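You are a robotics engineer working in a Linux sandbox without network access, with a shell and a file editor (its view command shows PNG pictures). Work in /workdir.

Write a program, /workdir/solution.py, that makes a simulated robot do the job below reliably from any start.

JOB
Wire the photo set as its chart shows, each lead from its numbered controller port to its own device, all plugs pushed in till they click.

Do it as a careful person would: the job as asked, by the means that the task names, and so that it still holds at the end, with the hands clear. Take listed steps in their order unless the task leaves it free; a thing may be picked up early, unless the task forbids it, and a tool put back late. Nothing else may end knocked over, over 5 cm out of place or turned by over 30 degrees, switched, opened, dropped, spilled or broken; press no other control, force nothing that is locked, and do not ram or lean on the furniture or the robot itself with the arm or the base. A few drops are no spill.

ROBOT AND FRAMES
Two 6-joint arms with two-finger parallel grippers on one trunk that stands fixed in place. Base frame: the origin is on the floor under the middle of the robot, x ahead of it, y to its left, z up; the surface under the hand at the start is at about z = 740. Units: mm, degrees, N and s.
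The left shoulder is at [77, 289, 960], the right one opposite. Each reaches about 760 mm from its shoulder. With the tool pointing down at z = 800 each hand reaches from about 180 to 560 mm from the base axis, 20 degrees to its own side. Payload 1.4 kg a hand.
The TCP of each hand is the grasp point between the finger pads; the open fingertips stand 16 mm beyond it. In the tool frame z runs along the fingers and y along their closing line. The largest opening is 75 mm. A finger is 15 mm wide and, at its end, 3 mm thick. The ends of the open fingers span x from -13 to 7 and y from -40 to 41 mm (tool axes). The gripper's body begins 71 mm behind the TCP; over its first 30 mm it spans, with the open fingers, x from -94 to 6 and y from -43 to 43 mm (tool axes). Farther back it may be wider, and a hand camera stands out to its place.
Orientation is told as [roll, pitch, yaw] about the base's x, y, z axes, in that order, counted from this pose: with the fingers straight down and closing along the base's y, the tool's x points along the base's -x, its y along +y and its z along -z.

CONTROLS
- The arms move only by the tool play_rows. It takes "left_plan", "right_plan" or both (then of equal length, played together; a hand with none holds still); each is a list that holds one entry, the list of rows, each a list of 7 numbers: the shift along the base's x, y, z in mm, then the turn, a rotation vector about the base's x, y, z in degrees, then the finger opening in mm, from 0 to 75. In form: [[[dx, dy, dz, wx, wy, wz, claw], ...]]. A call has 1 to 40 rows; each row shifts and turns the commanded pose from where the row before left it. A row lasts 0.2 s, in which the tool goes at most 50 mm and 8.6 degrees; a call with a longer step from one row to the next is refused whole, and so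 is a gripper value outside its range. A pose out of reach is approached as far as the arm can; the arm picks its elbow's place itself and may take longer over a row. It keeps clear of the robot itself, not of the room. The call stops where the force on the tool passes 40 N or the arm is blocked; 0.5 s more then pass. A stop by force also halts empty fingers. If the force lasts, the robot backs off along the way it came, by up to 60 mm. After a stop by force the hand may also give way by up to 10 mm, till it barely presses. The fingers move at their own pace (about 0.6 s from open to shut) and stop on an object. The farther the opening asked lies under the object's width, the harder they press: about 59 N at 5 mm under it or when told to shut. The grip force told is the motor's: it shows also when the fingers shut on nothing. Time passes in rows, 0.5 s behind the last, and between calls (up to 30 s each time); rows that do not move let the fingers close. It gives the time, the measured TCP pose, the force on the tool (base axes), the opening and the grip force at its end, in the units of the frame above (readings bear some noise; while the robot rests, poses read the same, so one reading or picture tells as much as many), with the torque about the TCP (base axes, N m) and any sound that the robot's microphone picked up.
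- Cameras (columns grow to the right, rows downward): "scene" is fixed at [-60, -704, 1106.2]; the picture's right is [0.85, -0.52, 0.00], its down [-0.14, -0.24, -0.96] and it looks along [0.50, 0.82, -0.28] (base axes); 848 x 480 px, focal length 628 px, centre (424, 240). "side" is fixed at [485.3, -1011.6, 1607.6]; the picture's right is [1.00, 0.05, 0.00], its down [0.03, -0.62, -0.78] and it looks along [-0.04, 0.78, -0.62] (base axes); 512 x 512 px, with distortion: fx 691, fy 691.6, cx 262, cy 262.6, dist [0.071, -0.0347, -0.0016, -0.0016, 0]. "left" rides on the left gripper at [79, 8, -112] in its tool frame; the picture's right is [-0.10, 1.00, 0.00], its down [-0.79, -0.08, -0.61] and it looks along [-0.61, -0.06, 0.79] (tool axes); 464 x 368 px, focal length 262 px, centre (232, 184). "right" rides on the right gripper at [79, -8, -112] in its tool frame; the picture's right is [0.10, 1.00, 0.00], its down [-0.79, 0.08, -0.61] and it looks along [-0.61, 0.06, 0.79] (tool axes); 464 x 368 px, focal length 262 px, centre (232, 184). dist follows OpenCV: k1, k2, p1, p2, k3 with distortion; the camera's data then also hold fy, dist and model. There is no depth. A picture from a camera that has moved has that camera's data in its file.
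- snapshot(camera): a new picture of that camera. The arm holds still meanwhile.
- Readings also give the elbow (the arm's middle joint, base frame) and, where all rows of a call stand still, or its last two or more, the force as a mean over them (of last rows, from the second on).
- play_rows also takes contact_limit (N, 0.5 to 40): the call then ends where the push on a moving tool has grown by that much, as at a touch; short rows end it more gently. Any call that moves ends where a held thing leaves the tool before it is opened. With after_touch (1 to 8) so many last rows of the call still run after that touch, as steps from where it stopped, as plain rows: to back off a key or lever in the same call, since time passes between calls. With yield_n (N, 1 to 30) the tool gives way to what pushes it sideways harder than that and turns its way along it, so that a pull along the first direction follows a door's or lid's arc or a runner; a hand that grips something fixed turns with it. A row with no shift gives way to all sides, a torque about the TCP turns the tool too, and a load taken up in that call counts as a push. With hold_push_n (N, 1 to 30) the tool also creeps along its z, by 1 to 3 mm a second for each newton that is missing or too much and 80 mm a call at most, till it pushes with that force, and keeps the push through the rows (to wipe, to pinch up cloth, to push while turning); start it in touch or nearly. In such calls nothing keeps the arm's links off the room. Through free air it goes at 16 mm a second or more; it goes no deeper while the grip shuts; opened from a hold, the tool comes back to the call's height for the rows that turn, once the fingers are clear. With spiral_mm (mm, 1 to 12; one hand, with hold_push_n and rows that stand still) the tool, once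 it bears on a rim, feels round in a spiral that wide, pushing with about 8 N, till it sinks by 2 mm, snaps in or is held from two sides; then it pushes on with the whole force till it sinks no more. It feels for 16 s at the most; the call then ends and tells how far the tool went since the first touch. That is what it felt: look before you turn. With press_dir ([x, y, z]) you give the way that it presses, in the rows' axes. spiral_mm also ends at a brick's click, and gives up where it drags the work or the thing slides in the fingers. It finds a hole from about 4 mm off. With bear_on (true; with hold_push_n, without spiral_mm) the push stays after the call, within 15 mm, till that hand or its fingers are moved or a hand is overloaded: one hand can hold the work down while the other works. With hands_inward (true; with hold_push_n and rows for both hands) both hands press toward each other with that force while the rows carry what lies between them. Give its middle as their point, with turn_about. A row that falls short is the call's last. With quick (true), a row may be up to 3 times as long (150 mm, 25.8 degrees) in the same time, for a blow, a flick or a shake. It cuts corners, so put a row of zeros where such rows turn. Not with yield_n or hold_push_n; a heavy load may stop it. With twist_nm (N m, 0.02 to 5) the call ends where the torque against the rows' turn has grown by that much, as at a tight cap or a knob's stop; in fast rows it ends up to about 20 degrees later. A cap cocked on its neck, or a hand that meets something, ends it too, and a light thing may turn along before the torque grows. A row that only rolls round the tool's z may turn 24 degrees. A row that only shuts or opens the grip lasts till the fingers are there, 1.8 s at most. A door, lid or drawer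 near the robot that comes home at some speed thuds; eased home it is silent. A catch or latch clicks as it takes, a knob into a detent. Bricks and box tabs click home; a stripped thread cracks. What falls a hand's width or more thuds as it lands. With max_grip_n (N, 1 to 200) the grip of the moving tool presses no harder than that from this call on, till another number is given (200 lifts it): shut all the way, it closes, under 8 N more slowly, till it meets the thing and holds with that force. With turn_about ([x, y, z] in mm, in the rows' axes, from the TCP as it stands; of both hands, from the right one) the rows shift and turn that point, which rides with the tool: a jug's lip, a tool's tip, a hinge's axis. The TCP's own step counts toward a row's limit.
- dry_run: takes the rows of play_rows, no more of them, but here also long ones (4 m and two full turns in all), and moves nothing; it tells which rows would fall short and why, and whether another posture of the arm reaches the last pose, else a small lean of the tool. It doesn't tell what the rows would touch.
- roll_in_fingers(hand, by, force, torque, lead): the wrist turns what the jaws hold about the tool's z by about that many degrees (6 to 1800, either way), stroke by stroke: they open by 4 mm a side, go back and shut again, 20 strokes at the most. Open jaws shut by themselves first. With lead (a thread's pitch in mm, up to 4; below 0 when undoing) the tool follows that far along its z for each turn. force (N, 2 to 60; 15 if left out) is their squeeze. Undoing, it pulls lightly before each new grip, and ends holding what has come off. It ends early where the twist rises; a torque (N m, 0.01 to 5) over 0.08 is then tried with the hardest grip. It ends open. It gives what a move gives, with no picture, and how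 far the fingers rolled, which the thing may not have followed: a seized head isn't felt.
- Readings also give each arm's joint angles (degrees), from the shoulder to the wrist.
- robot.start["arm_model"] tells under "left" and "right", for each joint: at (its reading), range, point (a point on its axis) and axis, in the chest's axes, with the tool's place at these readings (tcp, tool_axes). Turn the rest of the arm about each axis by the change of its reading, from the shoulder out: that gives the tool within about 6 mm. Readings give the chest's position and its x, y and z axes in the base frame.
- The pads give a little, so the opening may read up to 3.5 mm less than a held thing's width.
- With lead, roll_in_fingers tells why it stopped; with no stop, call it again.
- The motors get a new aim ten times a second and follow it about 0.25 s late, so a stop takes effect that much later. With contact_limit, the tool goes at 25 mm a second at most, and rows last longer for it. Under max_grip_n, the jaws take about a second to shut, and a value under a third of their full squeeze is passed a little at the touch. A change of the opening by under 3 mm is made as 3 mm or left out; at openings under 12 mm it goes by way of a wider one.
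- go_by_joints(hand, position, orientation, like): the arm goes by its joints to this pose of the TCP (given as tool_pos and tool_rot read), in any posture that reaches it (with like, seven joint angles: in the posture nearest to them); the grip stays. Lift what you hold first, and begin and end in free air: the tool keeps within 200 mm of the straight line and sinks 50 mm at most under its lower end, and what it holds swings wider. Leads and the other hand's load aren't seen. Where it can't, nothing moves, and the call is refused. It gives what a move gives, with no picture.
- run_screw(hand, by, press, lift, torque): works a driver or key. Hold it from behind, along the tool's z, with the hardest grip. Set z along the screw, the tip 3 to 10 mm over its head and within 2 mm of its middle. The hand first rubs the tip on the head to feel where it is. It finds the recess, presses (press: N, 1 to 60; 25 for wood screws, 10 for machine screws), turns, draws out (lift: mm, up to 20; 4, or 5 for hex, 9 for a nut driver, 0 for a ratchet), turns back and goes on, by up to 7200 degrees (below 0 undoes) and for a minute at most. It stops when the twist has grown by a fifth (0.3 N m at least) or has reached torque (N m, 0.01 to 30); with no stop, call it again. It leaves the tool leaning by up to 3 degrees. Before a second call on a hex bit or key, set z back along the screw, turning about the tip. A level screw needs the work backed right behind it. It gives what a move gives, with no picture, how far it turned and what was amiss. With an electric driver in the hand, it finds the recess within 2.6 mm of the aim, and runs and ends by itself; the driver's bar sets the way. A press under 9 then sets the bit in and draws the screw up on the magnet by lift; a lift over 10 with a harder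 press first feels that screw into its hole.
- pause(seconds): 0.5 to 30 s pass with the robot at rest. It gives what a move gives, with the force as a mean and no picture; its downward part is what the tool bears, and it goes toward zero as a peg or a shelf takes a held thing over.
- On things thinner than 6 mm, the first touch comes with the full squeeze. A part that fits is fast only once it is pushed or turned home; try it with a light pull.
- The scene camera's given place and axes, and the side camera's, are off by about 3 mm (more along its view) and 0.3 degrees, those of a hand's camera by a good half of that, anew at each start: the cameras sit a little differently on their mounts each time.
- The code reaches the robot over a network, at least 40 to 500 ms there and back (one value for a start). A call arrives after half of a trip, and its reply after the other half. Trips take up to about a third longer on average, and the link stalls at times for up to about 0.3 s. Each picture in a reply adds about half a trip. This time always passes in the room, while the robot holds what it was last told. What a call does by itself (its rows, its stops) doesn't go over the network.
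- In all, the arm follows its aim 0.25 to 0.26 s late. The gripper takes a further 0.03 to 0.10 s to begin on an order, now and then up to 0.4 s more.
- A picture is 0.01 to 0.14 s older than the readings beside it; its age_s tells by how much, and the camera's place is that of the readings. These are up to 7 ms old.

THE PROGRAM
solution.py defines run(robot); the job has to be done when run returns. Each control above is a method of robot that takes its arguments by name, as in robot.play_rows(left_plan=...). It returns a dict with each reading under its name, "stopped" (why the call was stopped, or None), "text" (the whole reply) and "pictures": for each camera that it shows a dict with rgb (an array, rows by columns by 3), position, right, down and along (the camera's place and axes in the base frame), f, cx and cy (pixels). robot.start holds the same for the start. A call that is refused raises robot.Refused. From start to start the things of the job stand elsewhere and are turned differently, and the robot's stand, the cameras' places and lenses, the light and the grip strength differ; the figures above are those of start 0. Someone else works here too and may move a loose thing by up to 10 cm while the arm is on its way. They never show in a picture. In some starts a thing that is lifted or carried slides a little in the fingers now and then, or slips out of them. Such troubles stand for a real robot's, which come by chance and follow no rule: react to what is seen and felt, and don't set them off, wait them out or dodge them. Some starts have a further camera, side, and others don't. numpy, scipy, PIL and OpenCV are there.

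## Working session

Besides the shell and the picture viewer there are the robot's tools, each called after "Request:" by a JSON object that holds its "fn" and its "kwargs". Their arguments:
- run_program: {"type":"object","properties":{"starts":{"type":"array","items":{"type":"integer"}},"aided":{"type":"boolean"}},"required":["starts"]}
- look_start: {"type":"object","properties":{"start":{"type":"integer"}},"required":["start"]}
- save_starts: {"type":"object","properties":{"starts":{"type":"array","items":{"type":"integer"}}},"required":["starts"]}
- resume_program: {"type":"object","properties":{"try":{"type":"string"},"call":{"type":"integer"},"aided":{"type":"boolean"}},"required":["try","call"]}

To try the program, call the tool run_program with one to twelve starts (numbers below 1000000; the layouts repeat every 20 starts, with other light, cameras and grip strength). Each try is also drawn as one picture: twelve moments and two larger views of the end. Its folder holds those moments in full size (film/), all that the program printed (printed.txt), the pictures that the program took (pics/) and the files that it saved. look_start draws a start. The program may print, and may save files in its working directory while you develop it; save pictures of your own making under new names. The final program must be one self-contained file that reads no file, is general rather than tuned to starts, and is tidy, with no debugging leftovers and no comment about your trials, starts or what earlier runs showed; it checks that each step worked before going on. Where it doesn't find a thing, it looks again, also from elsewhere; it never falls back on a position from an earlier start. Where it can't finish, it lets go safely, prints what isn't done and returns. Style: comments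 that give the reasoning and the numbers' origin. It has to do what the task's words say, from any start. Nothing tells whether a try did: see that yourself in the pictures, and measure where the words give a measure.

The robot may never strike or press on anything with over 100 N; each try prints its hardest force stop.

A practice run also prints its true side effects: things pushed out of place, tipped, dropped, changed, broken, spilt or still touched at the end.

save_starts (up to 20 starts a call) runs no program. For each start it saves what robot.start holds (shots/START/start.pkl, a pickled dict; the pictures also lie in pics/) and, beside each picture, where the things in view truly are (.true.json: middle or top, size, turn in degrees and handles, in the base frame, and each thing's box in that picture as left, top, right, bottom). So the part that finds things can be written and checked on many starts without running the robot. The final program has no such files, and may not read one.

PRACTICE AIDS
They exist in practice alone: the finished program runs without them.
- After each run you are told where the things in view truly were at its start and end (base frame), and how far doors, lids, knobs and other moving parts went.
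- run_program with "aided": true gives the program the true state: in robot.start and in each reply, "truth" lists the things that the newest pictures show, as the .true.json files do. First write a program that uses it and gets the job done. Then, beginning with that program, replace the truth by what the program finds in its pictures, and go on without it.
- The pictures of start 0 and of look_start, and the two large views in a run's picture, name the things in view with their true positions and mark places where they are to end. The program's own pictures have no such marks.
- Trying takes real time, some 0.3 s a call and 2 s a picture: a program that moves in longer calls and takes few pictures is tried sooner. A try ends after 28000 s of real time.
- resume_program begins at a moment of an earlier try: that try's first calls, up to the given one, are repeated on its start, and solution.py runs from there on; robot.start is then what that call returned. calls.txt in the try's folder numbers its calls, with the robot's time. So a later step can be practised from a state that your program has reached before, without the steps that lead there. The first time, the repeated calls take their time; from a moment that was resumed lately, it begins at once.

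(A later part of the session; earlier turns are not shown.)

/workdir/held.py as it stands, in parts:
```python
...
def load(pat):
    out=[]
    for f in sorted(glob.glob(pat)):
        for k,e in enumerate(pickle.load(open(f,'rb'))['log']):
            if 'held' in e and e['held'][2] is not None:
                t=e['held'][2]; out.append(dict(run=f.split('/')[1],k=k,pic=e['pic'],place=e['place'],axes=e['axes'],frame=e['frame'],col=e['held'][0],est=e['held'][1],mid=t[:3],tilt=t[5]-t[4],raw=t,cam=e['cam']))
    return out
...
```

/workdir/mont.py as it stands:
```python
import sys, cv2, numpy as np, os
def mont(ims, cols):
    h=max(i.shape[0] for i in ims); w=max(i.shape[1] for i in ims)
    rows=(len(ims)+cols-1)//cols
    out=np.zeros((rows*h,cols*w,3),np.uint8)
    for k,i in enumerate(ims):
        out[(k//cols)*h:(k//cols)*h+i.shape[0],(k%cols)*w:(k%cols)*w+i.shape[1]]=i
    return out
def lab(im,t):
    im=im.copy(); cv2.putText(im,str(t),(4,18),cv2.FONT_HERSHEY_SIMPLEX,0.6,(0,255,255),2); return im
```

```bash
cd /workdir; cat src/6_run.py; cat dev.py build.py summ.py pv.py
```

```text
# ---------------------------------------------------------------------------- the job

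WIRING = [("white", "port 5", "timer"), ("green", "port 4", "camera"), ("blue", "port 3", "main light"),
          ("yellow", "port 1", "turntable"), ("red", "port 2", "back light")]


def wire(hand, leads):
    """Connects some leads, then looks at every socket and mends what is amiss, till a round
    finds nothing.  Gives what is still undone."""
    done = {}
    for colour, port, device in leads:
        done[colour, device] = hand.connect(colour, device, 2)
        done[colour, port] = hand.connect(colour, port, 2 - done[colour, device])
    for _ in range(3):
        outs = {task: hand.standing_out(*task) for task in done}
        amiss = [task for task, out in outs.items() if out is None or out > 2.5 or not done[task]]
        if not amiss:
            break
        for colour, name in amiss:
            loose = sum(out is None for task, out in outs.items() if task[0] == colour)
            done[colour, name] = hand.connect(colour, name, loose, outs[colour, name])
            if done[colour, name]:
                outs[colour, name] = 0
    return [task for task in done if not done[task]]


def run(robot):
    origin = locate_set(robot.start["pictures"])
    hands = {side: Hand(robot, side, origin) for side in ("right", "left")}
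    hands["left"].park()
    for side, hand in hands.items():
        leads = [lead for lead in WIRING if (SOCKETS[lead[2]].y > 0) == (side == "left")]
        if hand.survey():
            for pose in ([-40, -60, 250, 0, 0, 60], [-60, 0, 200, 0, 0, 55]) * (side == "right"):
                if hand.travel(np.array(pose, float)):
                    trace("CHART", hand.snap() and "", chart=())
            for colour, name in wire(hand, leads):
                print(f"Not done: the {colour} lead is not home in the {name}.")
        hand.park()
import numpy as np, pickle, sys, time
np.set_printoptions(precision=1,suppress=True,linewidth=220)
OUT=None; ROB=None; LOG=[]
BEFORE=None
def trace(*a,view=None,arm=None,quiet=False,before=None,**kw):
    global OUT,BEFORE
    if OUT is None: OUT=open('out.txt','w') if ROB else sys.stdout
    pre=f'{ROB.t:.0f}/{ROB.n}' if ROB else ''
    if before is not None: BEFORE=before
    if view is not None and ROB:
        LOG[-1].update(place=view.place.copy(),axes=view.axes.copy(),cal=arm.cal.copy(),frame=arm.frame(),gap=arm.opening(),bearings=view.bearings,local=arm.local); pre+=f' #{len(LOG)-1}'
    if view is not None and not quiet: a+=('shift',arm.pose()-BEFORE)
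    if ROB and LOG: LOG[-1].update({k:[tuple(x) if isinstance(x,tuple) else x for x in v] for k,v in kw.items()})
    if not quiet: print(pre,*[round(float(x),2) if isinstance(x,(float,np.floating)) else x for x in a],file=OUT,flush=True)
class Wrap:
    def __init__(s,r): s.r=r; s.start=r.start; s.Refused=r.Refused; s.t=0; s.n=0; s.truth=r.start.get('truth'); s.last={}
    def __getattr__(s,name):
        def f(**kw):
            r=getattr(s.r,name)(**kw); s.n+=1; s.t=r.get('t',s.t)
            if name=='snapshot':
                s.truth=r.get('truth'); c=kw['camera']; LOG.append(dict(cam=c,pic=r['pictures'][c],truth=s.truth,read=s.last,n=s.n))
            else: s.last={k:v for k,v in r.items() if k not in('pictures','truth','text')}
            return r
        return f
def true_plug(colour,origin,near):
    """truth in the set frame: body middle, heading, tilt"""
    if not ROB or not ROB.truth: return None
    o=np.array([540 if origin[0]>515 else 490,min((-130,-80,-30,20,70),key=lambda v:abs(v-origin[1])),740]); out=[]
    for t in ROB.truth:
        if t['name']==colour+' plug':
            a=np.radians(t['yaw']+90); d=np.array([np.cos(a),np.sin(a),0]); c=np.array(t['centre'])-o-d*(2 if t['size'][2]>48 else 0); out.append(np.r_[c,(t['yaw']+270)%360-180,t['tilt']-90])
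    return min(out,key=lambda v:np.linalg.norm(v[:3]-near)) if out else None
def main(run,robot):
    global ROB
    ROB=Wrap(robot); t0=time.time()
    try: run(ROB)
    finally:
        trace('END real',round(time.time()-t0),'cpu',round(time.process_time())); pickle.dump(dict(start=robot.start,log=LOG),open('log.pkl','wb'))
def true_held(colour,arm):
    """true middle in tool axes from GRIP, true yaw-hand yaw, true pitch"""
    p,R=arm.frame(); t=true_plug(colour,arm.cal[24:27],p)
    return None if t is None else np.r_[R.T@(t[:3]-p),t[3]-arm.pose()[3],t[4],arm.pose()[5]]
"""build.py [final]: joins src/*.py; dev build keeps the trace lines"""
import glob,sys,re
s=''.join(open(f).read() for f in sorted(glob.glob('/workdir/src/*.py')))
open('/workdir/sol.py','w').write(s.replace('\nX, Y, Z = np.eye(3)','import sys; sys.path.insert(0,"/workdir"); from dev import trace, true_plug, true_held\nX, Y, Z = np.eye(3)',1))
if sys.argv[1:]==['final']:
    open('/workdir/solution.py','w').write(''.join(l for l in s.splitlines(True) if not l.strip().startswith('trace(')))
else:
    open('/workdir/solution.py','w').write(open('/workdir/sol.py').read()+'\n_run=run\ndef run(robot):\n    import dev\n'+''.join('    '+a+'\n' for a in sys.argv[1:])+'    dev.main(_run,robot)\n')
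"""summ.py out.txt : compact event list"""
import sys,re
for f in sys.argv[1:]:
    o=[];n=0
    for l in open(f):
        t,l=(l.split(' ',1)+[''])[:2]; l=re.sub(r' +',' ',l.strip()).replace('[ ','[').replace(' ]',']'); w=l.split()
        if not w: continue
        c=t.split('/')[-1]
        if w[0]=='SURVEY': o.append('\n'+' '.join(w[:2]))
        elif w[0]=='TOUCH': o.append('T')
        elif w[0]=='SWEEP': o.append('~')
        elif w[0]=='PUSH': o.append('p')
        elif w[0]=='GRIP': o.append(' G'+w[1])
        elif w[0]=='SLIDE': o.append(f' SL@{c}')
        elif w[0]=='STOPPED': o.append(f' STOP@{c}')
        elif w[0]=='crowd' and float(w[1])>15: o.append(' cr'+str(int(float(w[1]))))
        elif w[0]=='close': o.append(' c' if float(w[w.index('tails')-1])>.42 else ' c!')
        elif w[0]=='SEATED': m=re.search(r'SEATED (\w+) (.*?) (-?[\d.]+) (-?[\d.]+) [\[N]',l); o.append(f' S({m.group(3)},{m.group(4)})')
        elif w[0]=='RESULT': o.append(f" ={w[1][0]}-{''.join(w[2:-1])[:5]}:{w[-1][0]}@{c} |")
        elif w[-1]=='FAILED': o.append(' F'+w[0][0])
    print(f,re.sub(r'~+',lambda m:f'~{len(m.group())}',re.sub(r'p{2,}',lambda m:f'p{len(m.group())}',''.join(o))))
"""pv.py run k k k ... : montage of logged pictures"""
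import sys,pickle,glob,cv2,numpy as np
from mont import mont
L=pickle.load(open(glob.glob(f'/workdir/runs/{sys.argv[1]}/log.pkl')[0],'rb'))['log']; ims=[]
for k in sys.argv[2:]:
    im=np.ascontiguousarray(L[int(k)]['pic']['rgb']).copy(); im=cv2.resize(im,(464,368)) if im.shape[0]!=368 else im; cv2.putText(im,k,(4,14),0,.5,(255,0,255),1); ims.append(im)
cv2.imwrite('/workdir/view/a.png',mont(ims,min(3,len(ims)))[...,::-1])
```

```bash
cd /workdir; ls runs | tail -12; python summ.py runs/014_start{0,1,3,9,13}/out.txt
```

```text
010_start6
011_start6
012_start6
013_start0
013_start1
013_start6
014_start0
014_start1
014_start13
014_start16
014_start3
014_start9
runs/014_start0/out.txt 
SURVEY right c G11.1T~9T~10p4 =w-timer:T@69 | c G10.7T~8T~12T~14 =w-port5:F@138 | S(14.0,0.0) S(1.0,0.0) c cr59 c SL@151 c G10.7T~8p5 =w-port5:T@189 | c G11.1 =g-camer:F@205 | S(14.0,0.0) S(14.0,0.0) c G11.1 =g-camer:F@224 | S(14.0,0.0) S(14.0,0.0) c G11.1 =g-camer:F@243 | S(14.0,0.0) S(14.0,0.0) c G11.1T~10T~13T~11p2 STOP@313 Ft =g-camer:F@316 | S(6.0,0.95) G10.4p2 =g-camer:T@330 | c G11.1T~3p4 =b-mainl:T@389 | c G11.1T~8p8 =b-port3:F@424 | S(3.5,0.4) S(8.0,0.45) G0.0 =b-port3:F@437 | S(2.0,0.39) S(4.5,0.41) c! c! c! c S(1.5,0.66) S(1.0,0.58) S(1.0,0.92) S(14.0,0.0) S(14.0,0.0) S(-1.5,0.82) S(4.0,0.37) S(4.5,0.42) c! c! c c! c c c! c S(1.5,0.6) S(1.0,0.67) S(1.0,0.87) S(14.0,0.0) S(14.0,0.0) S(-1.0,0.82) S(3.0,0.38) S(5.5,0.42) c! c! c! c c! S(1.5,0.72) S(0.5,0.59) S(0.5,0.9) S(14.0,0.0) S(14.0,0.0) S(-1.5,0.83) S(2.5,0.39) S(4.0,0.41) c! c c c! c!
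SURVEY left c G10.1T~2p3 =y-turnt:T@765 | c G10.8T~1p4 =y-port1:T@794 | c cr84 c cr87 c cr87 c G10.4T~7p4 =r-backl:T@845 | c G10.7T~2p4 =r-port2:T@871 | S(-0.5,0.89) S(1.5,0.72) S(1.5,0.84) S(14.0,0.19) S(0.5,0.55)
runs/014_start1/out.txt 
SURVEY right c SL@27 c SL@39 c G10.6T~8T~12T~2 STOP@96 Fm =w-timer:F@102 | S(8.0,0.02) S(3.5,0.07) c G10.6T~8T~11T~13 =w-timer:F@172 | S(7.5,0.05) S(4.0,0.06) c G11.0T~7T~11T~13 =w-timer:F@241 | S(7.5,0.03) S(4.0,0.06) c G11.0T~9T~11T~13 =w-timer:F@312 | S(8.0,0.01) S(3.0,0.06) c G11.0T~9T~12T~3p =w-timer:F@374 | S(7.5,0.04) S(3.5,0.06) c G11.0T~9T~11T~13 =w-timer:F@445 | S(7.0,0.06) S(3.0,0.06) c G11.0T~8T~1p6 STOP@486p =w-port5:F@489 | S(-1.0,0.03) S(1.0,0.09) c c c G11.0T~9T~12T~12 =w-port5:F@564 | S(14.0,0.0) S(1.0,0.02) c cr40 c cr45 c cr40 c G11.0T~2p5 =w-port5:T@611 | c G11.0 =g-camer:F@628 | S(14.0,0.0) S(14.0,0.0) c cr139 c SL@641 c cr47 c SL@657 STOP@661 Fm c cr65 c SL@673 c G11.0 =g-camer:F@696 | S(14.0,0.0) S(14.0,0.0) c G11.0 =g-camer:F@717 | S(14.0,0.0) S(14.0,0.0) c G11.0 =g-camer:F@740 | S(14.0,0.0) S(14.0,0.0) c G11.0 =g-camer:F@764 | S(14.0,0.0) S(14.0,0.0) c G11.0 =g-camer:F@785 | S(14.0,0.0) S(14.0,0.0) c G11.0T~7p4 =g-port4:T@821 | c cr203 c SL@835 c cr199 c SL@850 c cr184 c SL@865 c G11.0T~4p3 =b-mainl:T@902 | S(8.0,0.01) S(3.5,0.07) S(1.5,0.78) S(14.0,0.0) S(14.0,0.0) S(-1.0,0.85) S(-1.0,0.86) S(14.0,0.0) S(14.0,0.0) c c c G10.6T~9T~11T~13 =w-timer:F@1035 | S(8.0,0.03) S(4.0,0.06) c G11.0T~2p5 =w-timer:T@1064 | c G11.0 =g-camer:F@1081 | S(14.0,0.0) S(14.0,0.0) c G11.0 =g-camer:F@1103 | S(14.0,0.0) S(14.0,0.0) c G11.0 =g-camer:F@1124 | S(14.0,0.0) S(14.0,0.0) c G11.0 =g-camer:F@1145 | S(14.0,0.0) S(14.0,0.0) c G11.0 =g-camer:F@1165 | S(14.0,0.0) S(14.0,0.0) c G11.0T~8T~8p4 =g-camer:T@1215 | S(1.5,0.46) S(1.5,0.76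) S(1.0,0.87) S(-1.0,0.82) S(-1.0,0.85) S(14.0,0.0) S(14.0,0.0) S(1.5,0.53) S(1.5,0.81) S(1.0,0.87) S(-0.5,0.83) S(-0.5,0.85) S(14.0,0.0) S(14.0,0.0)
SURVEY left c G11.0T~4p3 =y-turnt:T@1382 | c G11.0T~4p2 =r-backl:T@1440 | c G11.0T~2p3 =r-port2:T@1466 | S(0.5,0.91) S(14.0,0.0) S(1.5,0.02) S(-1.5,0.86) S(0.5,0.65) S(0.5,0.94) S(14.0,0.0) S(12.5,0.02) S(-1.5,0.83) S(-0.0,0.82) S(0.5,0.93) S(14.0,0.0) S(2.0,0.06) S(-1.5,0.81) S(0.5,0.63)
runs/014_start3/out.txt 
SURVEY right Ft c G10.7T~11T~12T~15 =g-camer:F@158 | S(14.0,0.0) S(14.0,0.0) c! c! c! c! c! c! c! c! c! c! Ft c! Ft c! Ft c! Ft c! Ft c! Ft c! c cr39 c SL@299 c cr78 c SL@315 c cr114 c SL@329 c G10.7T~4p3 =b-mainl:T@360 | c G10.9T~2p3 =b-port3:T@384 | S(7.5,0.01) S(3.5,0.08) S(14.0,0.0) S(0.5,0.02) S(14.0,0.0) S(14.0,0.0) S(14.0,0.0) S(14.0,0.0) S(-1.5,0.83) Ft Ft c SL@411 c G10.2T~9p2 =w-timer:T@447 | c cr135 c SL@456 c cr140 c SL@470 c cr148 c SL@484 c G10.5T~8T~9p4 =w-port5:T@535 | Ft c cr188 c cr198 c cr203 c G10.3 =g-camer:F@598 | S(14.0,0.0) S(14.0,0.0) c! c! c! c! c! c! c! c! c G10.3T~2p4 =g-port4:T@704 | Ft Ft S(1.5,0.53) S(6.0,0.52) S(14.0,0.0) S(14.0,0.0) S(6.0,0.54) S(-2.0,0.78) Ft Ft G10.2p5 STOP@774p =w-port5:F@777 | S(0.5,0.45) c G10.9 =g-camer:F@799 | S(14.0,0.0) S(14.0,0.0) c G10.3 =g-camer:F@818 | S(14.0,0.0) S(14.0,0.0) c G10.5T~8T~12 =g-camer:F@872 | S(14.0,0.0) S(14.0,0.0) c G10.7 =g-camer:F@891 | S(14.0,0.0) S(14.0,0.0) c G10.3 =g-camer:F@913 | S(14.0,0.0) S(14.0,0.0) c G10.7 =g-camer:F@935 | S(14.0,0.0) S(14.0,0.0) G10.2p6 =g-port4:F@954 | S(1.5,0.41) S(1.5,0.35) c G10.9T~1p6T~4p2T~1p5 STOP@1012p =g-port4:F@1015 | S(-0.5,0.38) S(5.5,0.37) c! Ft c! c SL@1055 c! SL@1066 c SL@1077 c! SL@1088 Ft S(1.5,0.57) S(0.5,0.68) S(14.0,0.0) S(14.0,0.0) S(-3.0,0.45) S(-1.5,0.79) Ft Ft Ft c! SL@1145 c! SL@1156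 c! SL@1167 c! SL@1187 c! SL@1198 c! SL@1209 c! SL@1220 G10.7p5 STOP@1232p =g-port4:F@1235 | S(-3.0,0.62)
SURVEY left c G11.1T~4p5 =y-turnt:T@1312 | c G10.3T~3p2 =y-port1:T@1337 | c G10.9T~8T~10p4 =r-backl:T@1385 | c G10.3T~3p4 =r-port2:T@1412 | S(-0.0,0.91) S(1.5,0.67) S(-2.0,0.89) S(-0.5,0.8)
runs/014_start9/out.txt 
SURVEY right c G10.6T~7p3 =w-timer:T@51 | c G11.2T~1p6 STOP@75p =w-port5:F@78 | S(0.5,0.0) S(2.0,0.01) Ft c! c c G3.0 Ft c! c! c! c! c! c! Ft Ft Ft Ft c G10.9T~3p3 =b-mainl:T@191 | c G11.2T~3p2T~2p2 =b-port3:T@227 | S(1.0,0.6) S(-0.0,0.0) S(1.0,0.02) S(14.0,0.0) S(14.0,0.0) S(14.0,0.0) S(14.0,0.0) S(-1.0,0.88) Ft Ft c! c! c! c! c! Ft c! c! Ft c! Ft Ft Ft Ft Ft S(1.5,0.69) S(14.0,0.0) S(1.5,0.01) S(14.0,0.0) S(14.0,0.0) S(14.0,0.0) S(14.0,0.0) S(-1.0,0.88) Ft Ft c! c! c! c! c! c! c c! c! Ft Ft Ft Ft S(2.0,0.65) S(1.5,0.0) S(1.0,0.01) S(14.0,0.0) S(14.0,0.0) S(14.0,0.0) S(14.0,0.0) S(-1.0,0.88) Ft Ft c! c! c! c! c! c! c! c! Ft Ft Ft Ft
SURVEY left c G10.9T~5p5 STOP@629p =y-turnt:T@632 | c cr51 c SL@641 c G11.2T~5p5 STOP@673p =y-port1:F@676 | S(5.5,0.87) G11.2p3 =y-port1:T@691 | S(1.0,0.92) S(1.5,0.67) S(14.0,0.0) S(14.0,0.0) S(14.0,0.0) S(14.0,0.0) S(1.5,0.93) S(1.5,0.67) S(14.0,0.0) S(14.0,0.0) S(14.0,0.0) S(14.0,0.0) S(1.5,0.94) S(1.0,0.67) S(14.0,0.0) S(14.0,0.0) S(14.0,0.0) S(14.0,0.0)
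runs/014_start13/out.txt 
SURVEY right Ft c G10.2T~9T~12T~13 =g-camer:F@157 | S(14.0,0.0) S(14.0,0.0) c G11.1 =g-camer:F@182 | S(14.0,0.0) S(14.0,0.0) Ft c G11.1 =g-camer:F@203 | S(14.0,0.0) S(14.0,0.0) c G10.8 =g-camer:F@228 | S(14.0,0.0) S(14.0,0.0) Ft c G10.8 =g-camer:F@251 | S(14.0,0.0) S(14.0,0.0) c cr198 c cr197 c cr198 c G11.1T~8p4 =g-camer:T@303 | c cr66 c cr56 c cr56 c G10.8T~4p2 =g-port4:T@346 | c cr178 c SL@356 c cr204 c SL@372 c cr204 c SL@388 c G10.5T~4p4 =b-mainl:T@421 | c G10.5T~2p4 =b-port3:T@447 | S(7.0,0.04) S(4.0,0.06) S(14.0,0.0) S(1.0,0.06) S(1.0,0.91) S(1.0,0.71) S(-1.0,0.83) S(2.0,0.58) S(8.5,0.01) S(3.0,0.05) S(14.0,0.0) S(1.0,0.08) S(-0.0,0.86) S(1.5,0.75) S(-1.0,0.85) S(2.5,0.58) S(8.0,0.01) S(4.0,0.06) S(14.0,0.0) S(1.0,0.06) S(-0.0,0.88) S(1.0,0.73) S(-1.0,0.85) S(2.0,0.59)
SURVEY left c G10.8T~8T~9p5 =r-backl:T@815 | c G11.1T~3p4 =r-port2:T@842 | S(14.0,0.0) S(14.0,0.0) S(14.0,0.0) S(-0.0,0.0) S(-1.5,0.88) S(-0.5,0.81) S(14.0,0.0) S(1.0,0.0) S(14.0,0.0) S(11.0,0.01) S(-1.0,0.85) S(-0.5,0.79) S(14.0,0.0) S(0.5,0.0) S(14.0,0.0) S(3.0,0.01) S(-1.5,0.87) S(-0.5,0.8)
```

View /workdir/start0/pics/000_side.png

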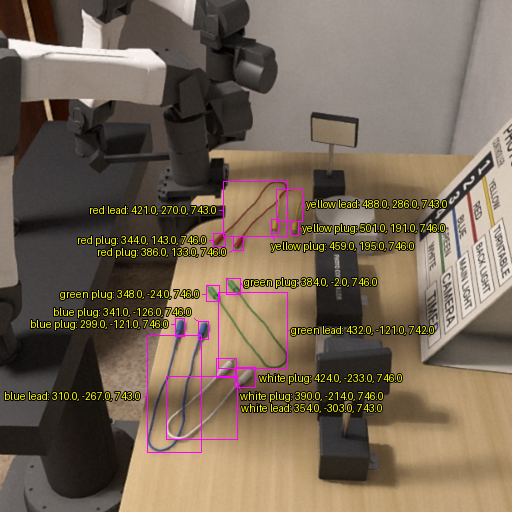

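```bash
cd /workdir; awk -F'[/ ]' '$2>=100 && $2<=175' runs/014_start1/out.txt | grep -v "  move" | cut -c1-200 | sed 's/  */ /g'
```

```text
157/102 RESULT white timer False
161/103 travel right [ -85. -170. 125. 80. 0. 0.] 0 54.0 miss [-0.1 0.1 -3.5 -0.1 0.5 -0.4] 
161/104 #21 look 92 130 rings 0 shift [ 0.2 -0.6 0.2 -0.2 -0. -0. ]
161/104 SEATED white timer 8.0 0.02 [ -74.9 -165.6 9. 16. 14. ]
163/105 travel right [-115. -140. 125. 80. 0. 0.] 0 54.0 miss [ 1.5 3.3 -0.3 0.2 -0. 0.7] 
163/106 #22 look 106 118 rings 1 shift [ 0. -0.9 0. 0.1 0. -0.2]
163/106 SEATED white timer 3.5 0.07 [ -74.9 -165.6 9. 16. 14. ]
164/107 travel right [ -85. -179.7 125. 80. 0. 0. ] 0 54.0 miss [-1.3 -4.8 -4.1 -0.5 0.4 -1.1] 
164/108 #23 look 96 122 rings 0 shift [-0. -1.1 -0. -0.2 -0. -0.1]
164/108 found white [ -74.9 -163.2 5.8] 19.0 0.82 [ -74.9 -165.6 9. 16. 14. ]
164/108 found white [ -96.1 -129.8 5.8] 33.5 0.75 [ -95.7 -131.1 6. 32. 0. ]
168/109 travel right [ -74.9 -163.2 40.8 19. 0. 35. ] 0 54.0 miss [-5.9 -3.8 -5.8 0.5 -0.2 -1.9] 
168/110 #24 look 198 244 rings 1 shift [ 0.3 -0.4 0.1 -0. -0.1 0. ]
168/110 close white [ -75. -164.2 5.8] 17.83 0.53 tails 1.0 0.89 [ -74.9 -165.6 9. 16. 14. ]
168/110 crowd 0.0
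174/114 GRIP 10.6 45.7 [ -74.4 -163.8 5.6 18.8 -0.2 35.3]
175/116 #25 look 220 247 rings 2 shift [0.5 0.5 0.2 0.2 0. 0.1]
175/116 held white [ 0.6 -1. 0.4] 35.3 2.29 [-0.7 -1. -2.6 3.2 15. 35.4]
178/118 travel right [ -61.2 -162.9 50.6 0. -5. 35.3] 0 34.23 miss [-3.3 0.7 -1.7 0.9 -0.1 -0.5] 
178/119 #26 look 210 248 rings 4 shift [ 1.1 0.4 0.7 -0.1 0.1 0.2]
178/119 held white [ 0.4 -1. 0.3] 35.3 2.44 [-2. -1.9 -2.5 2.9 15. 34.9]
182/122 TOUCH timer -5.0 [-0.7 -3.1 7.9]
184/123 SWEEP -3.6 [ 1. -1.3 -11.3]
186/124 SWEEP -2.4 [-0.4 -2.2 12.1]
188/125 SWEEP -1.2 [ 1.1 -1.1 -11.4]
190/126 SWEEP -0.0 [-0.5 -4.7 12. ]
192/127 SWEEP 1.2 [ 0.7 1.1 -11.4]
194/128 SWEEP 2.4 [-1.1 0.1 12.3]
196/129 SWEEP 3.6 [ -1. 3.9 -11.1]
198/130 SWEEP 4.8 [-0.9 4.9 12.6]
201/132 travel right [ -61.3 -163. 50.4 0. -5. 35.3] 0 34.32 miss [ 1.4 0.7 2.4 0.1 -0.1 0.2] 
201/133 #27 look 214 250 rings 4 shift [ 0.3 -0.2 0.1 -0. -0.1 0. ]
201/133 held white [ 0.4 -1. 0.3] 35.3 2.38 [-1.7 -0.3 -1.8 3.6 16. 35.5]
206/136 TOUCH timer -5.0 [-1.3 -6.4 8. ]
208/137 SWEEP -6 [ -1.4 -7.4 -11.7]
210/138 SWEEP -4.8 [-1.4 -4.8 12.1]
212/139 SWEEP -3.6 [ -1.9 -6.6 -13.2]
214/140 SWEEP -2.4 [-1.5 -4.1 12.6]
216/141 SWEEP -1.2 [ -1.7 -3.8 -11.4]
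218/142 SWEEP 0.0 [-1.6 -0.3 10.6]
220/143 SWEEP 1.2 [ 0.4 0.3 -12.1]
222/144 SWEEP 2.4 [-1.6 4.2 11.3]
224/145 SWEEP 3.6 [ -1.8 5.6 -12.2]
226/146 SWEEP 4.8 [-1.5 5.7 11.1]
228/147 SWEEP 6.0 [ -1.9 7.8 -12.8]
231/149 travel right [ -61.3 -163. 50.4 0. -5. 35.3] 0 28.11 miss [4.7 4.1 4.6 0.6 0.4 0.5] 
231/150 #28 look 214 249 rings 5 shift [ 1.6 0.6 0.9 -0. 0.1 0.3]
231/150 held white [ 0.4 -1. 0.3] 35.3 2.23 [-0.3 -0.8 -2.6 3.1 16. 35.6]
236/153 TOUCH timer -5.0 [ 0.6 -5. 9.9]
238/154 SWEEP -7 [ 0.2 -6.7 -11.3]
240/155 SWEEP -5.8 [ 0.6 -6.5 11.4]
242/156 SWEEP -4.6 [ -0.2 -6.8 -11.3]
244/157 SWEEP -3.4 [-0.2 -4.3 11.3]
246/158 SWEEP -2.2 [ -0.3 -4.8 -14. ]
248/159 SWEEP -1.0 [-0.2 -1.4 9.9]
250/160 SWEEP 0.2 [ 1.7 0.8 -11.6]
252/161 SWEEP 1.4 [-0.1 3.2 11.2]
254/162 SWEEP 2.6 [ -0.4 4.7 -11.9]
256/163 SWEEP 3.8 [-0. 4.5 12.9]
258/164 SWEEP 5.0 [ -0.3 3.9 -10.4]
260/165 SWEEP 6.2 [-0.1 7. 11.5]
262/166 SWEEP 7.4 [ -0.5 7.5 -11. ]
265/168 travel right [ -85. -152. 30.8 -2.4 0. 35.6] 0 41.33 miss [1.2 2.4 2.1 0. 0.7 0. ] 
271/172 RESULT white timer False
275/173 travel right [ -85. -170. 125. 80. 0. 0.] 0 54.0 miss [-0.5 1.4 2.4 0.1 -0.4 -0.3] 
275/174 #29 look 103 132 rings 0 shift [ 0.1 -0.6 0.1 -0.2 -0. -0. ]
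275/174 SEATED white timer 7.5 0.05 [ -86.9 -155.5 10. 14. 16. ]
276/175 travel right [-115. -140. 125. 80. 0. 0.] 0 54.0 miss [ 0.1 2.3 -1.7 0.5 0.4 0.2] 
```

```bash
cd /workdir; cat > hs.py <<'E'
"""held fit vs truth and the outcome of the following seek"""
import sys,re,numpy as np
for f in sys.argv[1:]:
    print(f); cur=None
    rows=[]
    for l in open(f):
        t,l=(l.split(' ',1)+[''])[:2]; w=l.replace('[',' ').replace(']',' ').split()
        if not w: continue
        if w[0]=='held':
            v=[float(x) for x in w[2:]]; rows.append([t,w[1][0],v,''])
        elif w[0]=='TOUCH' and rows: rows[-1][3]+=' T:'+''.join(w[1:-4])[:5]+' x%s '%w[-3]
        elif w[0]=='SWEEP' and rows: rows[-1][3]+='~'; last=w
        elif w[0]=='PUSH' and rows: rows[-1][3]+='p'+('!' if 'snap' in l else '')
    for t,c,v,o in rows:
        if len(v)<11: continue
        if o or v[3]>43: print(t.split('/')[1],c,'fit',v[:3],'t',v[3],'s',v[4],'| true',v[5:8],'yaw',v[8],'pitch',v[9],'hand',v[10],re.sub(r'~+',lambda m:f'~{len(m.group())}',o))
E
python hs.py runs/014_start{0,3,13}/out.txt | tr -d ',' | cut -c1-150; grep -l spiral old/* *.py runs/*/*.py 2>/dev/null
```

```text
runs/014_start0/out.txt
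34 w fit [1.0 0.5 0.7] t 30.52 s 1.93 | true [3.1 -2.2 0.2] yaw -0.5 pitch -8.0 hand 27.5  T:timer x0.2 ~9
49 w fit [1.3 0.5 0.8] t 31.52 s 2.09 | true [-3.2 0.4 -2.0] yaw 0.7 pitch -3.0 hand 30.4  T:timer x-4.5 ~10pppp!
83 w fit [1.3 1.0 0.8] t 35.28 s 2.28 | true [1.7 -1.6 -0.0] yaw -0.1 pitch -1.0 hand 35.8  T:port5 x-0.6 ~8
97 w fit [1.3 1.0 0.8] t 35.28 s 2.32 | true [-3.1 0.7 -1.4] yaw 0.4 pitch -1.0 hand 34.8  T:port5 x-4.7 ~12
115 w fit [1.3 1.0 0.8] t 35.28 s 2.26 | true [-1.7 0.2 -1.5] yaw 0.9 pitch -1.0 hand 35.0  T:port5 x-3.5 ~14
170 w fit [1.9 0.5 1.2] t 34.75 s 2.25 | true [3.5 -0.6 -1.8] yaw 1.0 pitch -3.0 hand 34.8  T:port5 x1.8 ~8ppppp!
257 g fit [2.9 0.5 1.9] t 47.14 s 2.36 | true [2.4 1.7 1.0] yaw -0.5 pitch 0.0 hand 41.7 
259 g fit [3.6 0.5 2.3] t 47.14 s 1.74 | true [4.7 -1.8 -0.7] yaw 0.7 pitch 5.0 hand 48.5  T:camer x1.2 ~10
275 g fit [2.9 1.0 1.9] t 47.14 s 1.88 | true [2.9 -0.2 0.3] yaw 0.9 pitch 4.0 hand 47.8  T:camer x-0.5 ~13
294 g fit [2.7 0.5 1.8] t 47.14 s 1.94 | true [2.8 0.0 0.4] yaw 0.9 pitch 0.0 hand 47.8  T:camer x0. ~11pppp!
376 b fit [0.8 1.0 0.6] t 31.67 s 2.35 | true [1.5 -0.7 0.1] yaw -0.3 pitch 0.0 hand 36.2  T:mainl x-0.1 ~3pppp!
402 b fit [4.0 0.5 2.6] t 29.93 s 2.33 | true [7.2 -1.5 -1.1] yaw -179.0 pitch -5.0 hand 29.9  T:port3 x2.4 ~8pppppppp
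754 y fit [3.3 -1.0 2.2] t 35.97 s 2.62 | true [1.8 0.3 2.9] yaw 0.7 pitch -1.0 hand 35.9  T:turnt x-2.6 ~2ppp!
783 y fit [1.7 -1.5 1.1] t 31.75 s 2.46 | true [0.6 0.8 2.6] yaw 0.9 pitch -1.0 hand 35.5  T:port1 x-2.7 ~1pppp!
828 r fit [1.5 -1.0 1.0] t 33.52 s 2.43 | true [5.6 -1.2 1.4] yaw -0.8 pitch -9.0 hand 33.8  T:backl x3.1 ~7pppp!
859 r fit [3.1 -1.5 2.0] t 37.14 s 2.31 | true [2.5 1.5 2.7] yaw 0.9 pitch 2.0 hand 37.9  T:port2 x-1.6 ~2pppp!
runs/014_start3/out.txt
97 g fit [2.5 -1.0 1.6] t 47.17 s 2.18 | true [1.7 -1.7 0.6] yaw -0.1 pitch 0.0 hand 42.9 
99 g fit [3.3 -1.0 2.2] t 47.17 s 2.03 | true [3.0 -1.9 -0.0] yaw 0.1 pitch 4.0 hand 47.8  T:camer x-0.4 ~11
116 g fit [3.1 -1.0 2.0] t 48.17 s 1.97 | true [2.7 -0.7 0.0] yaw -0.1 pitch 4.0 hand 47.5  T:camer x-0.6 ~12
134 g fit [2.9 -1.0 1.9] t 48.17 s 2.27 | true [2.2 -1.1 -0.6] yaw -0.1 pitch 4.0 hand 47.6  T:camer x-0.7 ~15
347 b fit [1.0 -1.5 0.7] t 36.72 s 2.36 | true [0.4 -2.1 -0.7] yaw 0.5 pitch 2.0 hand 37.5  T:mainl x-1.8 ~4ppp!
373 b fit [0.4 -1.5 0.3] t 31.8 s 2.64 | true [-0.2 -2.9 1.2] yaw -0.1 pitch 3.0 hand 37.6  T:port3 x-1.5 ~2ppp!
430 w fit [1.9 -1.0 1.2] t 30.73 s 2.12 | true [1.6 -2.1 2.3] yaw -1.3 pitch -4.0 hand 31.1  T:timer x-1.6 ~9pp!
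500 w fit [-5.8 -2.0 -3.8] t 49.15 s 1.91 | true [2.6 -0.9 1.8] yaw 0.6 pitch -1.0 hand 35.2 
502 w fit [-4.8 -1.0 -3.1] t 49.15 s 2.06 | true [1.9 -3.3 2.0] yaw 0.6 pitch 13.0 hand 49.3  T:port5 x1. ~8
516 w fit [-5.2 -0.5 -3.4] t 49.15 s 1.91 | true [1.5 -0.2 1.4] yaw -0.3 pitch 15.0 hand 48.8  T:port5 x0.3 ~9pppp!
590 g fit [-1.0 3.0 -0.7] t 43.29 s 2.31 | true [2.2 -2.0 1.2] yaw -180.2 pitch 0.0 hand 42.0 
692 g fit [3.8 -2.0 2.4] t 34.14 s 2.43 | true [1.8 -1.6 4.9] yaw -179.2 pitch -2.0 hand 35.1  T:port4 x0.7 ~2pppp!pppppp
835 g fit [4.2 5.0 2.7] t 41.22 s 1.9 | true [2.1 -1.6 0.4] yaw -0.5 pitch 0.0 hand 42.1  T:camer x-1.1 ~8
849 g fit [4.4 5.0 2.9] t 40.22 s 2.03 | true [2.9 -1.0 0.7] yaw 0.1 pitch 0.0 hand 41.7  T:camer x-2. ~12
929 g fit [1.9 -1.5 1.3] t 34.86 s 1.99 | true [2.2 -1.6 -0.0] yaw -1.5 pitch -2.0 hand 39.0 pppppp
975 g fit [2.3 -1.5 1.5] t 33.26 s 2.25 | true [3.4 -2.3 0.0] yaw -1.2 pitch -1.0 hand 34.4  T:port4 x1.1 ~1pppppp
989 g fit [2.7 -1.5 1.8] t 31.26 s 2.23 | true [1.9 -1.1 -0.4] yaw -0.9 pitch -2.0 hand 33.6  T:port4 x-1.3 ~4pp
1002 g fit [2.7 -1.5 1.8] t 31.26 s 2.11 | true [2.7 -0.3 -0.3] yaw -2.6 pitch -4.0 hand 30.9  T:port4 x-0.5 ~1pppppppppppp
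1297 y fit [0.0 1.0 0.0] t 34.12 s 2.66 | true [-2.2 1.0 1.4] yaw -0.3 pitch 0.0 hand 35.1  T:turnt x-3.3 ~4ppppp!
1326 y fit [-0.8 1.0 -0.5] t 32.53 s 2.35 | true [-4.9 1.2 3.8] yaw -0.1 pitch 0.0 hand 34.9  T:port1 x-5.4 ~3pp!
1351 r fit [-0.8 0.5 -0.5] t 31.84 s 2.44 | true [-1.7 -1.3 3.0] yaw -0.5 pitch -5.0 hand 33.1  T:backl x-3.1 ~8
1365 r fit [-0.8 0.5 -0.5] t 31.84 s 2.48 | true [-3.2 -0.0 2.9] yaw 0.7 pitch -5.0 hand 31.5  T:backl x-4.2 ~10pppp!
1399 r fit [-0.6 0.5 -0.4] t 32.62 s 2.33 | true [-3.8 0.4 2.9] yaw -0.4 pitch 0.0 hand 34.9  T:port2 x-4.6 ~3pppp!
runs/014_start13/out.txt
100 g fit [2.3 -0.5 1.5] t 43.27 s 2.26 | true [2.2 -0.3 1.1] yaw -1.3 pitch 0.0 hand 42.9 
102 g fit [3.0 -0.5 1.8] t 43.27 s 2.15 | true [2.3 -0.5 1.1] yaw 0.2 pitch 0.0 hand 43.5  T:camer x-2.2 ~9
117 g fit [2.8 -0.5 1.7] t 43.27 s 2.09 | true [2.0 0.1 1.7] yaw -0.1 pitch 0.0 hand 42.9  T:camer x-2.3 ~12
135 g fit [2.5 -0.5 1.6] t 43.27 s 2.12 | true [2.4 0.2 1.4] yaw -0.2 pitch 0.0 hand 43.7  T:camer x-2.5 ~13
243 g fit [0.8 -1.0 0.5] t 43.7 s 2.42 | true [0.2 -1.2 1.1] yaw 0.1 pitch 0.0 hand 43.2 
285 g fit [0.4 -1.0 0.3] t 37.89 s 2.28 | true [-0.5 -0.7 1.6] yaw -0.3 pitch -2.0 hand 39.5  T:camer x-3.1 ~8pppp!
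334 g fit [0.6 -0.5 0.4] t 38.47 s 2.42 | true [1.1 -1.2 -1.0] yaw -0.2 pitch -2.0 hand 37.8  T:port4 x-0.5 ~4pp!
407 b fit [-0.2 -0.5 -0.1] t 33.95 s 2.31 | true [-3.2 -0.3 1.5] yaw 0.2 pitch -1.0 hand 34.0  T:mainl x-5.4 ~4pppp!
435 b fit [-0.0 -0.5 0.0] t 33.6 s 2.73 | true [-1.4 -1.1 1.1] yaw -0.1 pitch -2.0 hand 33.7  T:port3 x-2.9 ~2pppp!
781 r fit [2.3 1.5 1.5] t 32.61 s 2.32 | true [0.1 0.8 6.2] yaw -0.7 pitch -6.0 hand 32.1  T:backl x-4.7 ~8
795 r fit [2.3 1.5 1.5] t 32.61 s 2.49 | true [-0.5 1.4 4.8] yaw -0.7 pitch -4.0 hand 32.3  T:backl x-5. ~9ppppp!
829 r fit [1.0 0.5 0.7] t 27.24 s 2.14 | true [1.4 0.3 2.8] yaw -0.3 pitch -8.0 hand 27.5  T:port2 x-1.2 ~3pppp!
runs/006_start6/solution.py
```

```bash
cd /workdir; awk -F'[/ ]' '($2>=100 && $2<=135) || ($2>=283 && $2<=303)' runs/014_start13/out.txt | cut -c1-200 | sed 's/  */ /g' | awk '/move/{m=$0; sub(/.*miss/,"",m); if(!/FAILED/) next} {print $0, (/SWEEP|TOUCH/? m:"")}' | grep -v "look\|travel"; grep -n -B3 -A10 spiral runs/006_start6/solution.py | head -60
```

```text
114/100 held green [ 2.3 -0.5 1.5] 43.27 2.26 [ 2.2 -0.3 1.1 -1.3 0. 42.9] 
118/102 held green [ 3. -0.5 1.8] 43.27 2.15 [ 2.3 -0.5 1.1 0.2 0. 43.5] 
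123/105 TOUCH camera -40.0 [-2.2 -4.1 8.9]  [-3.2 -0.5 1. 0.5 -0.6 -0.6] 
125/106 SWEEP -3.6 [ -2.5 -3.2 -14.1]  [-1.3 0.7 -0.3 -1.1 0.6 0.6] 
127/107 SWEEP -2.4 [-2.2 -2.9 13.6]  [-1. -0.5 -1.1 0. -0.1 -0.3] 
129/108 SWEEP -1.2 [ -2.5 -2.6 -12.8]  [-1.2 -1.6 0.5 0. -0.1 -0.3] 
131/109 SWEEP -0.0 [-2.2 -1.5 14.2]  [-0.9 -2. -0.5 -1.1 0.7 0.1] 
134/110 SWEEP 1.2 [ -2.9 -3. -11.9]  [-1.6 -5.6 1.7 -0.2 -1.3 -0.6] 
136/111 SWEEP 2.4 [-2.6 1. 12.2]  [-1.3 -3.8 -2. -1.7 0.6 0.2] 
138/112 SWEEP 3.6 [ 1.4 1.1 -1.5]  [ 2.7 -6.4 11.6 -2.4 -2. 2.1] 
140/113 SWEEP 4.8 [-2.6 5.4 10.8]  [-1.3 -4.3 -1.9 -1.7 0.5 0.5] 
142/114 SWEEP 6.0 [ -2.9 6.9 -16. ]  [-1.6 -4.9 1.1 0.1 -1. -0.8] 
145/117 held green [ 2.8 -0.5 1.7] 43.27 2.09 [ 2. 0.1 1.7 -0.1 0. 42.9] 
150/120 TOUCH camera -40.0 [-2.3 -5.1 7. ]  [-3.3 0.7 -0.8 1. -0.4 -0.8] 
152/121 SWEEP -6 [ -2.7 -4.8 -14.4]  [-1.4 1.4 -0.6 -1.1 1. 0.7] 
154/122 SWEEP -4.8 [-2.1 -4.9 14.1]  [-0.8 0.3 -0.9 0.3 -0.1 -0.3] 
156/123 SWEEP -3.6 [ -2.5 -6.7 -13.4]  [-1.2 -2.2 -0.8 -1.4 0. 0.5] 
158/124 SWEEP -2.4 [-2.5 -2.8 12.7]  [-1.2 -0.9 -2. 0.8 -0.2 -1.3] 
161/125 SWEEP -1.2 [ -2.9 -4.6 -12.6]  [-1.5 -4.1 -0. -1.9 -0.1 0.6] 
163/126 SWEEP 0.0 [-2.7 -1.7 12.1]  [-1.3 -3.9 -2.7 0.4 -0.5 -1.2] 
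165/127 SWEEP 1.2 [ -2.7 -0.8 -11. ]  [-1.3 -4.9 1.6 -2. -0.4 0.4] 
167/128 SWEEP 2.4 [-3. 3. 10.8]  [-1.7 -3.9 -3.9 0.2 -0.1 -1. ] 
169/129 SWEEP 3.6 [ 1.5 1.2 -1.3]  [ 2.8 -6.8 10.8 -3. -2. 2.1] 
171/130 SWEEP 4.8 [-2.9 4.7 11.5]  [-1.6 -5.6 -1.8 0.1 -0.4 -1.1] 
173/131 SWEEP 6.0 [ -2.8 6.1 -13.5]  [-1.5 -5.2 2.1 -1.7 -0.5 0.5] 
176/132 SWEEP 7.2 [-2.6 9.5 10. ]  [-1.2 -3.5 -2.2 0.2 -0.4 -0.9] 
178/135 held green [ 2.5 -0.5 1.6] 43.27 2.12 [ 2.4 0.2 1.4 -0.2 0. 43.7] 
415/283 held green [-2.1 -2.5 -1.3] 40.89 1.99 [-0.4 -1.3 1.9 0.3 0. 42.1] 
418/285 held green [ 0.4 -1. 0.3] 37.89 2.28 [-0.5 -0.7 1.6 -0.3 -2. 39.5] 
424/288 TOUCH camera -40.0 [-3.1 -3. 7.7]  [-4.1 0.6 -0.1 0.3 -0.4 -0.7] 
426/289 SWEEP -3.6 [ -3.4 -3.7 -13.5]  [-1.2 -0.3 0.8 1. -0.9 -0.9] 
428/290 SWEEP -2.4 [-2.5 -1.1 11. ]  [-0.4 1.7 -3.7 -0.3 0.6 -0.4] 
430/291 SWEEP -1.2 [-3.8 -4. -8.5]  [-1.6 -2.7 4.4 0.4 -1.7 -0.6] 
432/292 SWEEP -0.0 [-3.2 -1. 12.8]  [-1.1 -1.1 -2.2 -0.9 0.4 0.3] 
434/293 SWEEP 1.2 [-3.4 0.7 -9.3]  [-1.3 -1.9 4.7 0.6 -1.3 -0.8] 
436/294 SWEEP 2.4 [-2.9 2.7 11.7]  [-0.8 -1.4 -2. -0.6 0.6 -0.1] 
438/295 SWEEP 3.6 [1.4 1. 1.1]  [ 3.6 -4.7 14.8 -2.1 -2.9 2.5] 
440/296 SWEEP 4.8 [1. 3.7 3.7]  [ 3.2 -3.4 -8.1 -2.2 0.9 1. ] 
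444/297 PUSH 6 [ 3.8 -0.2 1.8] [-0.3 -0.5 -0.1] [2.2, 6.9, -6.0] 10.5 
449/298 PUSH 11 [ 4.8 -2.2 1.1] [ 0.1 -1.1 -1. ] [0.1, 7.7, -6.3] 10.2 
454/299 PUSH 15 [ 5.9 -3. 0.7] [ 1. -1.3 -1.9] [-3.4, 7.5, -6.0] 10.2 
459/300 PUSH 19 [ 8.3 -3.9 0.1] [ 0.3 -0.9 -1.9] snap [-5.0, 8.0, -8.1] 10.2 
463/303 RESULT green camera True 
16-    A.go(S-R@tip-[40,0,-20],R); r=A.snap(); P(plugs(r,'green'))
17-    A.go(S-R@tip-[25,0,0],R,speed=6); r=A.snap(); P(plugs(r,'green')); A.snap('scene')
18-    A.go(S-R@tip-[4,0,0],R,speed=5); r=A.snap(); P(plugs(r,'green')); A.snap('scene')
19:    r=A.play([[0]*6+[0]]*10,hold_push_n=20,spiral_mm=5,press_dir=[1,0,0]); P(r['text']); P(r.keys()); p,R1=A.pose(); P('tip',p+R1@tip-S)
20-    r=A.snap(); P(plugs(r,'green')); A.snap('scene')
21-    save(robot)
```

```bash
cd /workdir; cat > crop.py <<'E'
"""crop.py run:k ... : zoomed crops of the held plug"""
import sys,pickle,glob,cv2,numpy as np
from mont import mont
C={};ims=[]
for a in sys.argv[1:]:
    r,k=a.split(':')
    if r not in C: C[r]=pickle.load(open(f'/workdir/runs/{r}/log.pkl','rb'))['log']
    e=C[r][int(k)]; im=np.ascontiguousarray(e['pic']['rgb'])[110:250,172:292].copy(); im=cv2.resize(im,None,fx=3,fy=3,interpolation=cv2.INTER_CUBIC); cv2.putText(im,a[4:],(4,14),0,.5,(255,0,255),1); ims.append(im)
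cv2.imwrite('/workdir/view/a.png',mont(ims,min(4,len(ims)))[...,::-1])
E
grep -n "held" runs/014_start3/out.txt | sed -n '1,12p' | cut -c1-60; grep -B1 "held" runs/014_start3/out.txt | grep -o "/[0-9]* #[0-9]*" | tr '\n' ' '; python crop.py 014_start1:24 014_start1:25 014_start1:26 014_start1:27
```

```text
125:96/97   held green [ 2.5 -1.   1.6] 47.17 2.18 [ 1.7 -1.
128:100/99   held green [ 3.3 -1.   2.2] 47.17 2.03 [ 3.  -1
158:128/116   held green [ 3.1 -1.   2. ] 48.17 1.97 [ 2.7 -
190:160/134   held green [ 2.9 -1.   1.9] 48.17 2.27 [ 2.2 -
485:449/345   held blue [ 1.  -1.5  0.7] 37.72 2.61 [ 1.2 -1
488:455/347   held blue [ 1.  -1.5  0.7] 36.72 2.36 [ 0.4 -2
518:500/371   held blue [ 1.  -1.5  0.7] 36.8 2.51 [-0.2 -0.
521:504/373   held blue [ 0.4 -1.5  0.3] 31.8 2.64 [-0.2 -2.
591:579/428   held white [-1.   2.  -0.7] 30.73 1.92 [ 2.1 -
594:584/430   held white [ 1.9 -1.   1.2] 30.73 2.12 [ 1.6 -
687:684/500   held white [-5.8 -2.  -3.8] 49.15 1.91 [ 2.6 -
690:688/502   held white [-4.8 -1.  -3.1] 49.15 2.06 [ 1.9 -
/97 #42 /99 #43 /116 #44 /134 #45 /345 #115 /347 #116 /371 #119 /373 #120 /428 #135 /430 #136 /500 #151 /502 #152 /516 #153 /590 #171 /593 #172 /689 #204 /692 #205 /791 #235 /793 #236 /813 #241 /833 #246 /835 #247 /849 #248 /867 #249 /886 #254 /906 #259 /908 #260 /927 #265 /929 #266 /973 #276 /975 #277 /989 #278 /1002 #279 /1295 #388 /1297 #389 /1323 #392 /1326 #393 /1348 #396 /1351 #397 /1365 #398 /1396 #401 /1399 #402 
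```

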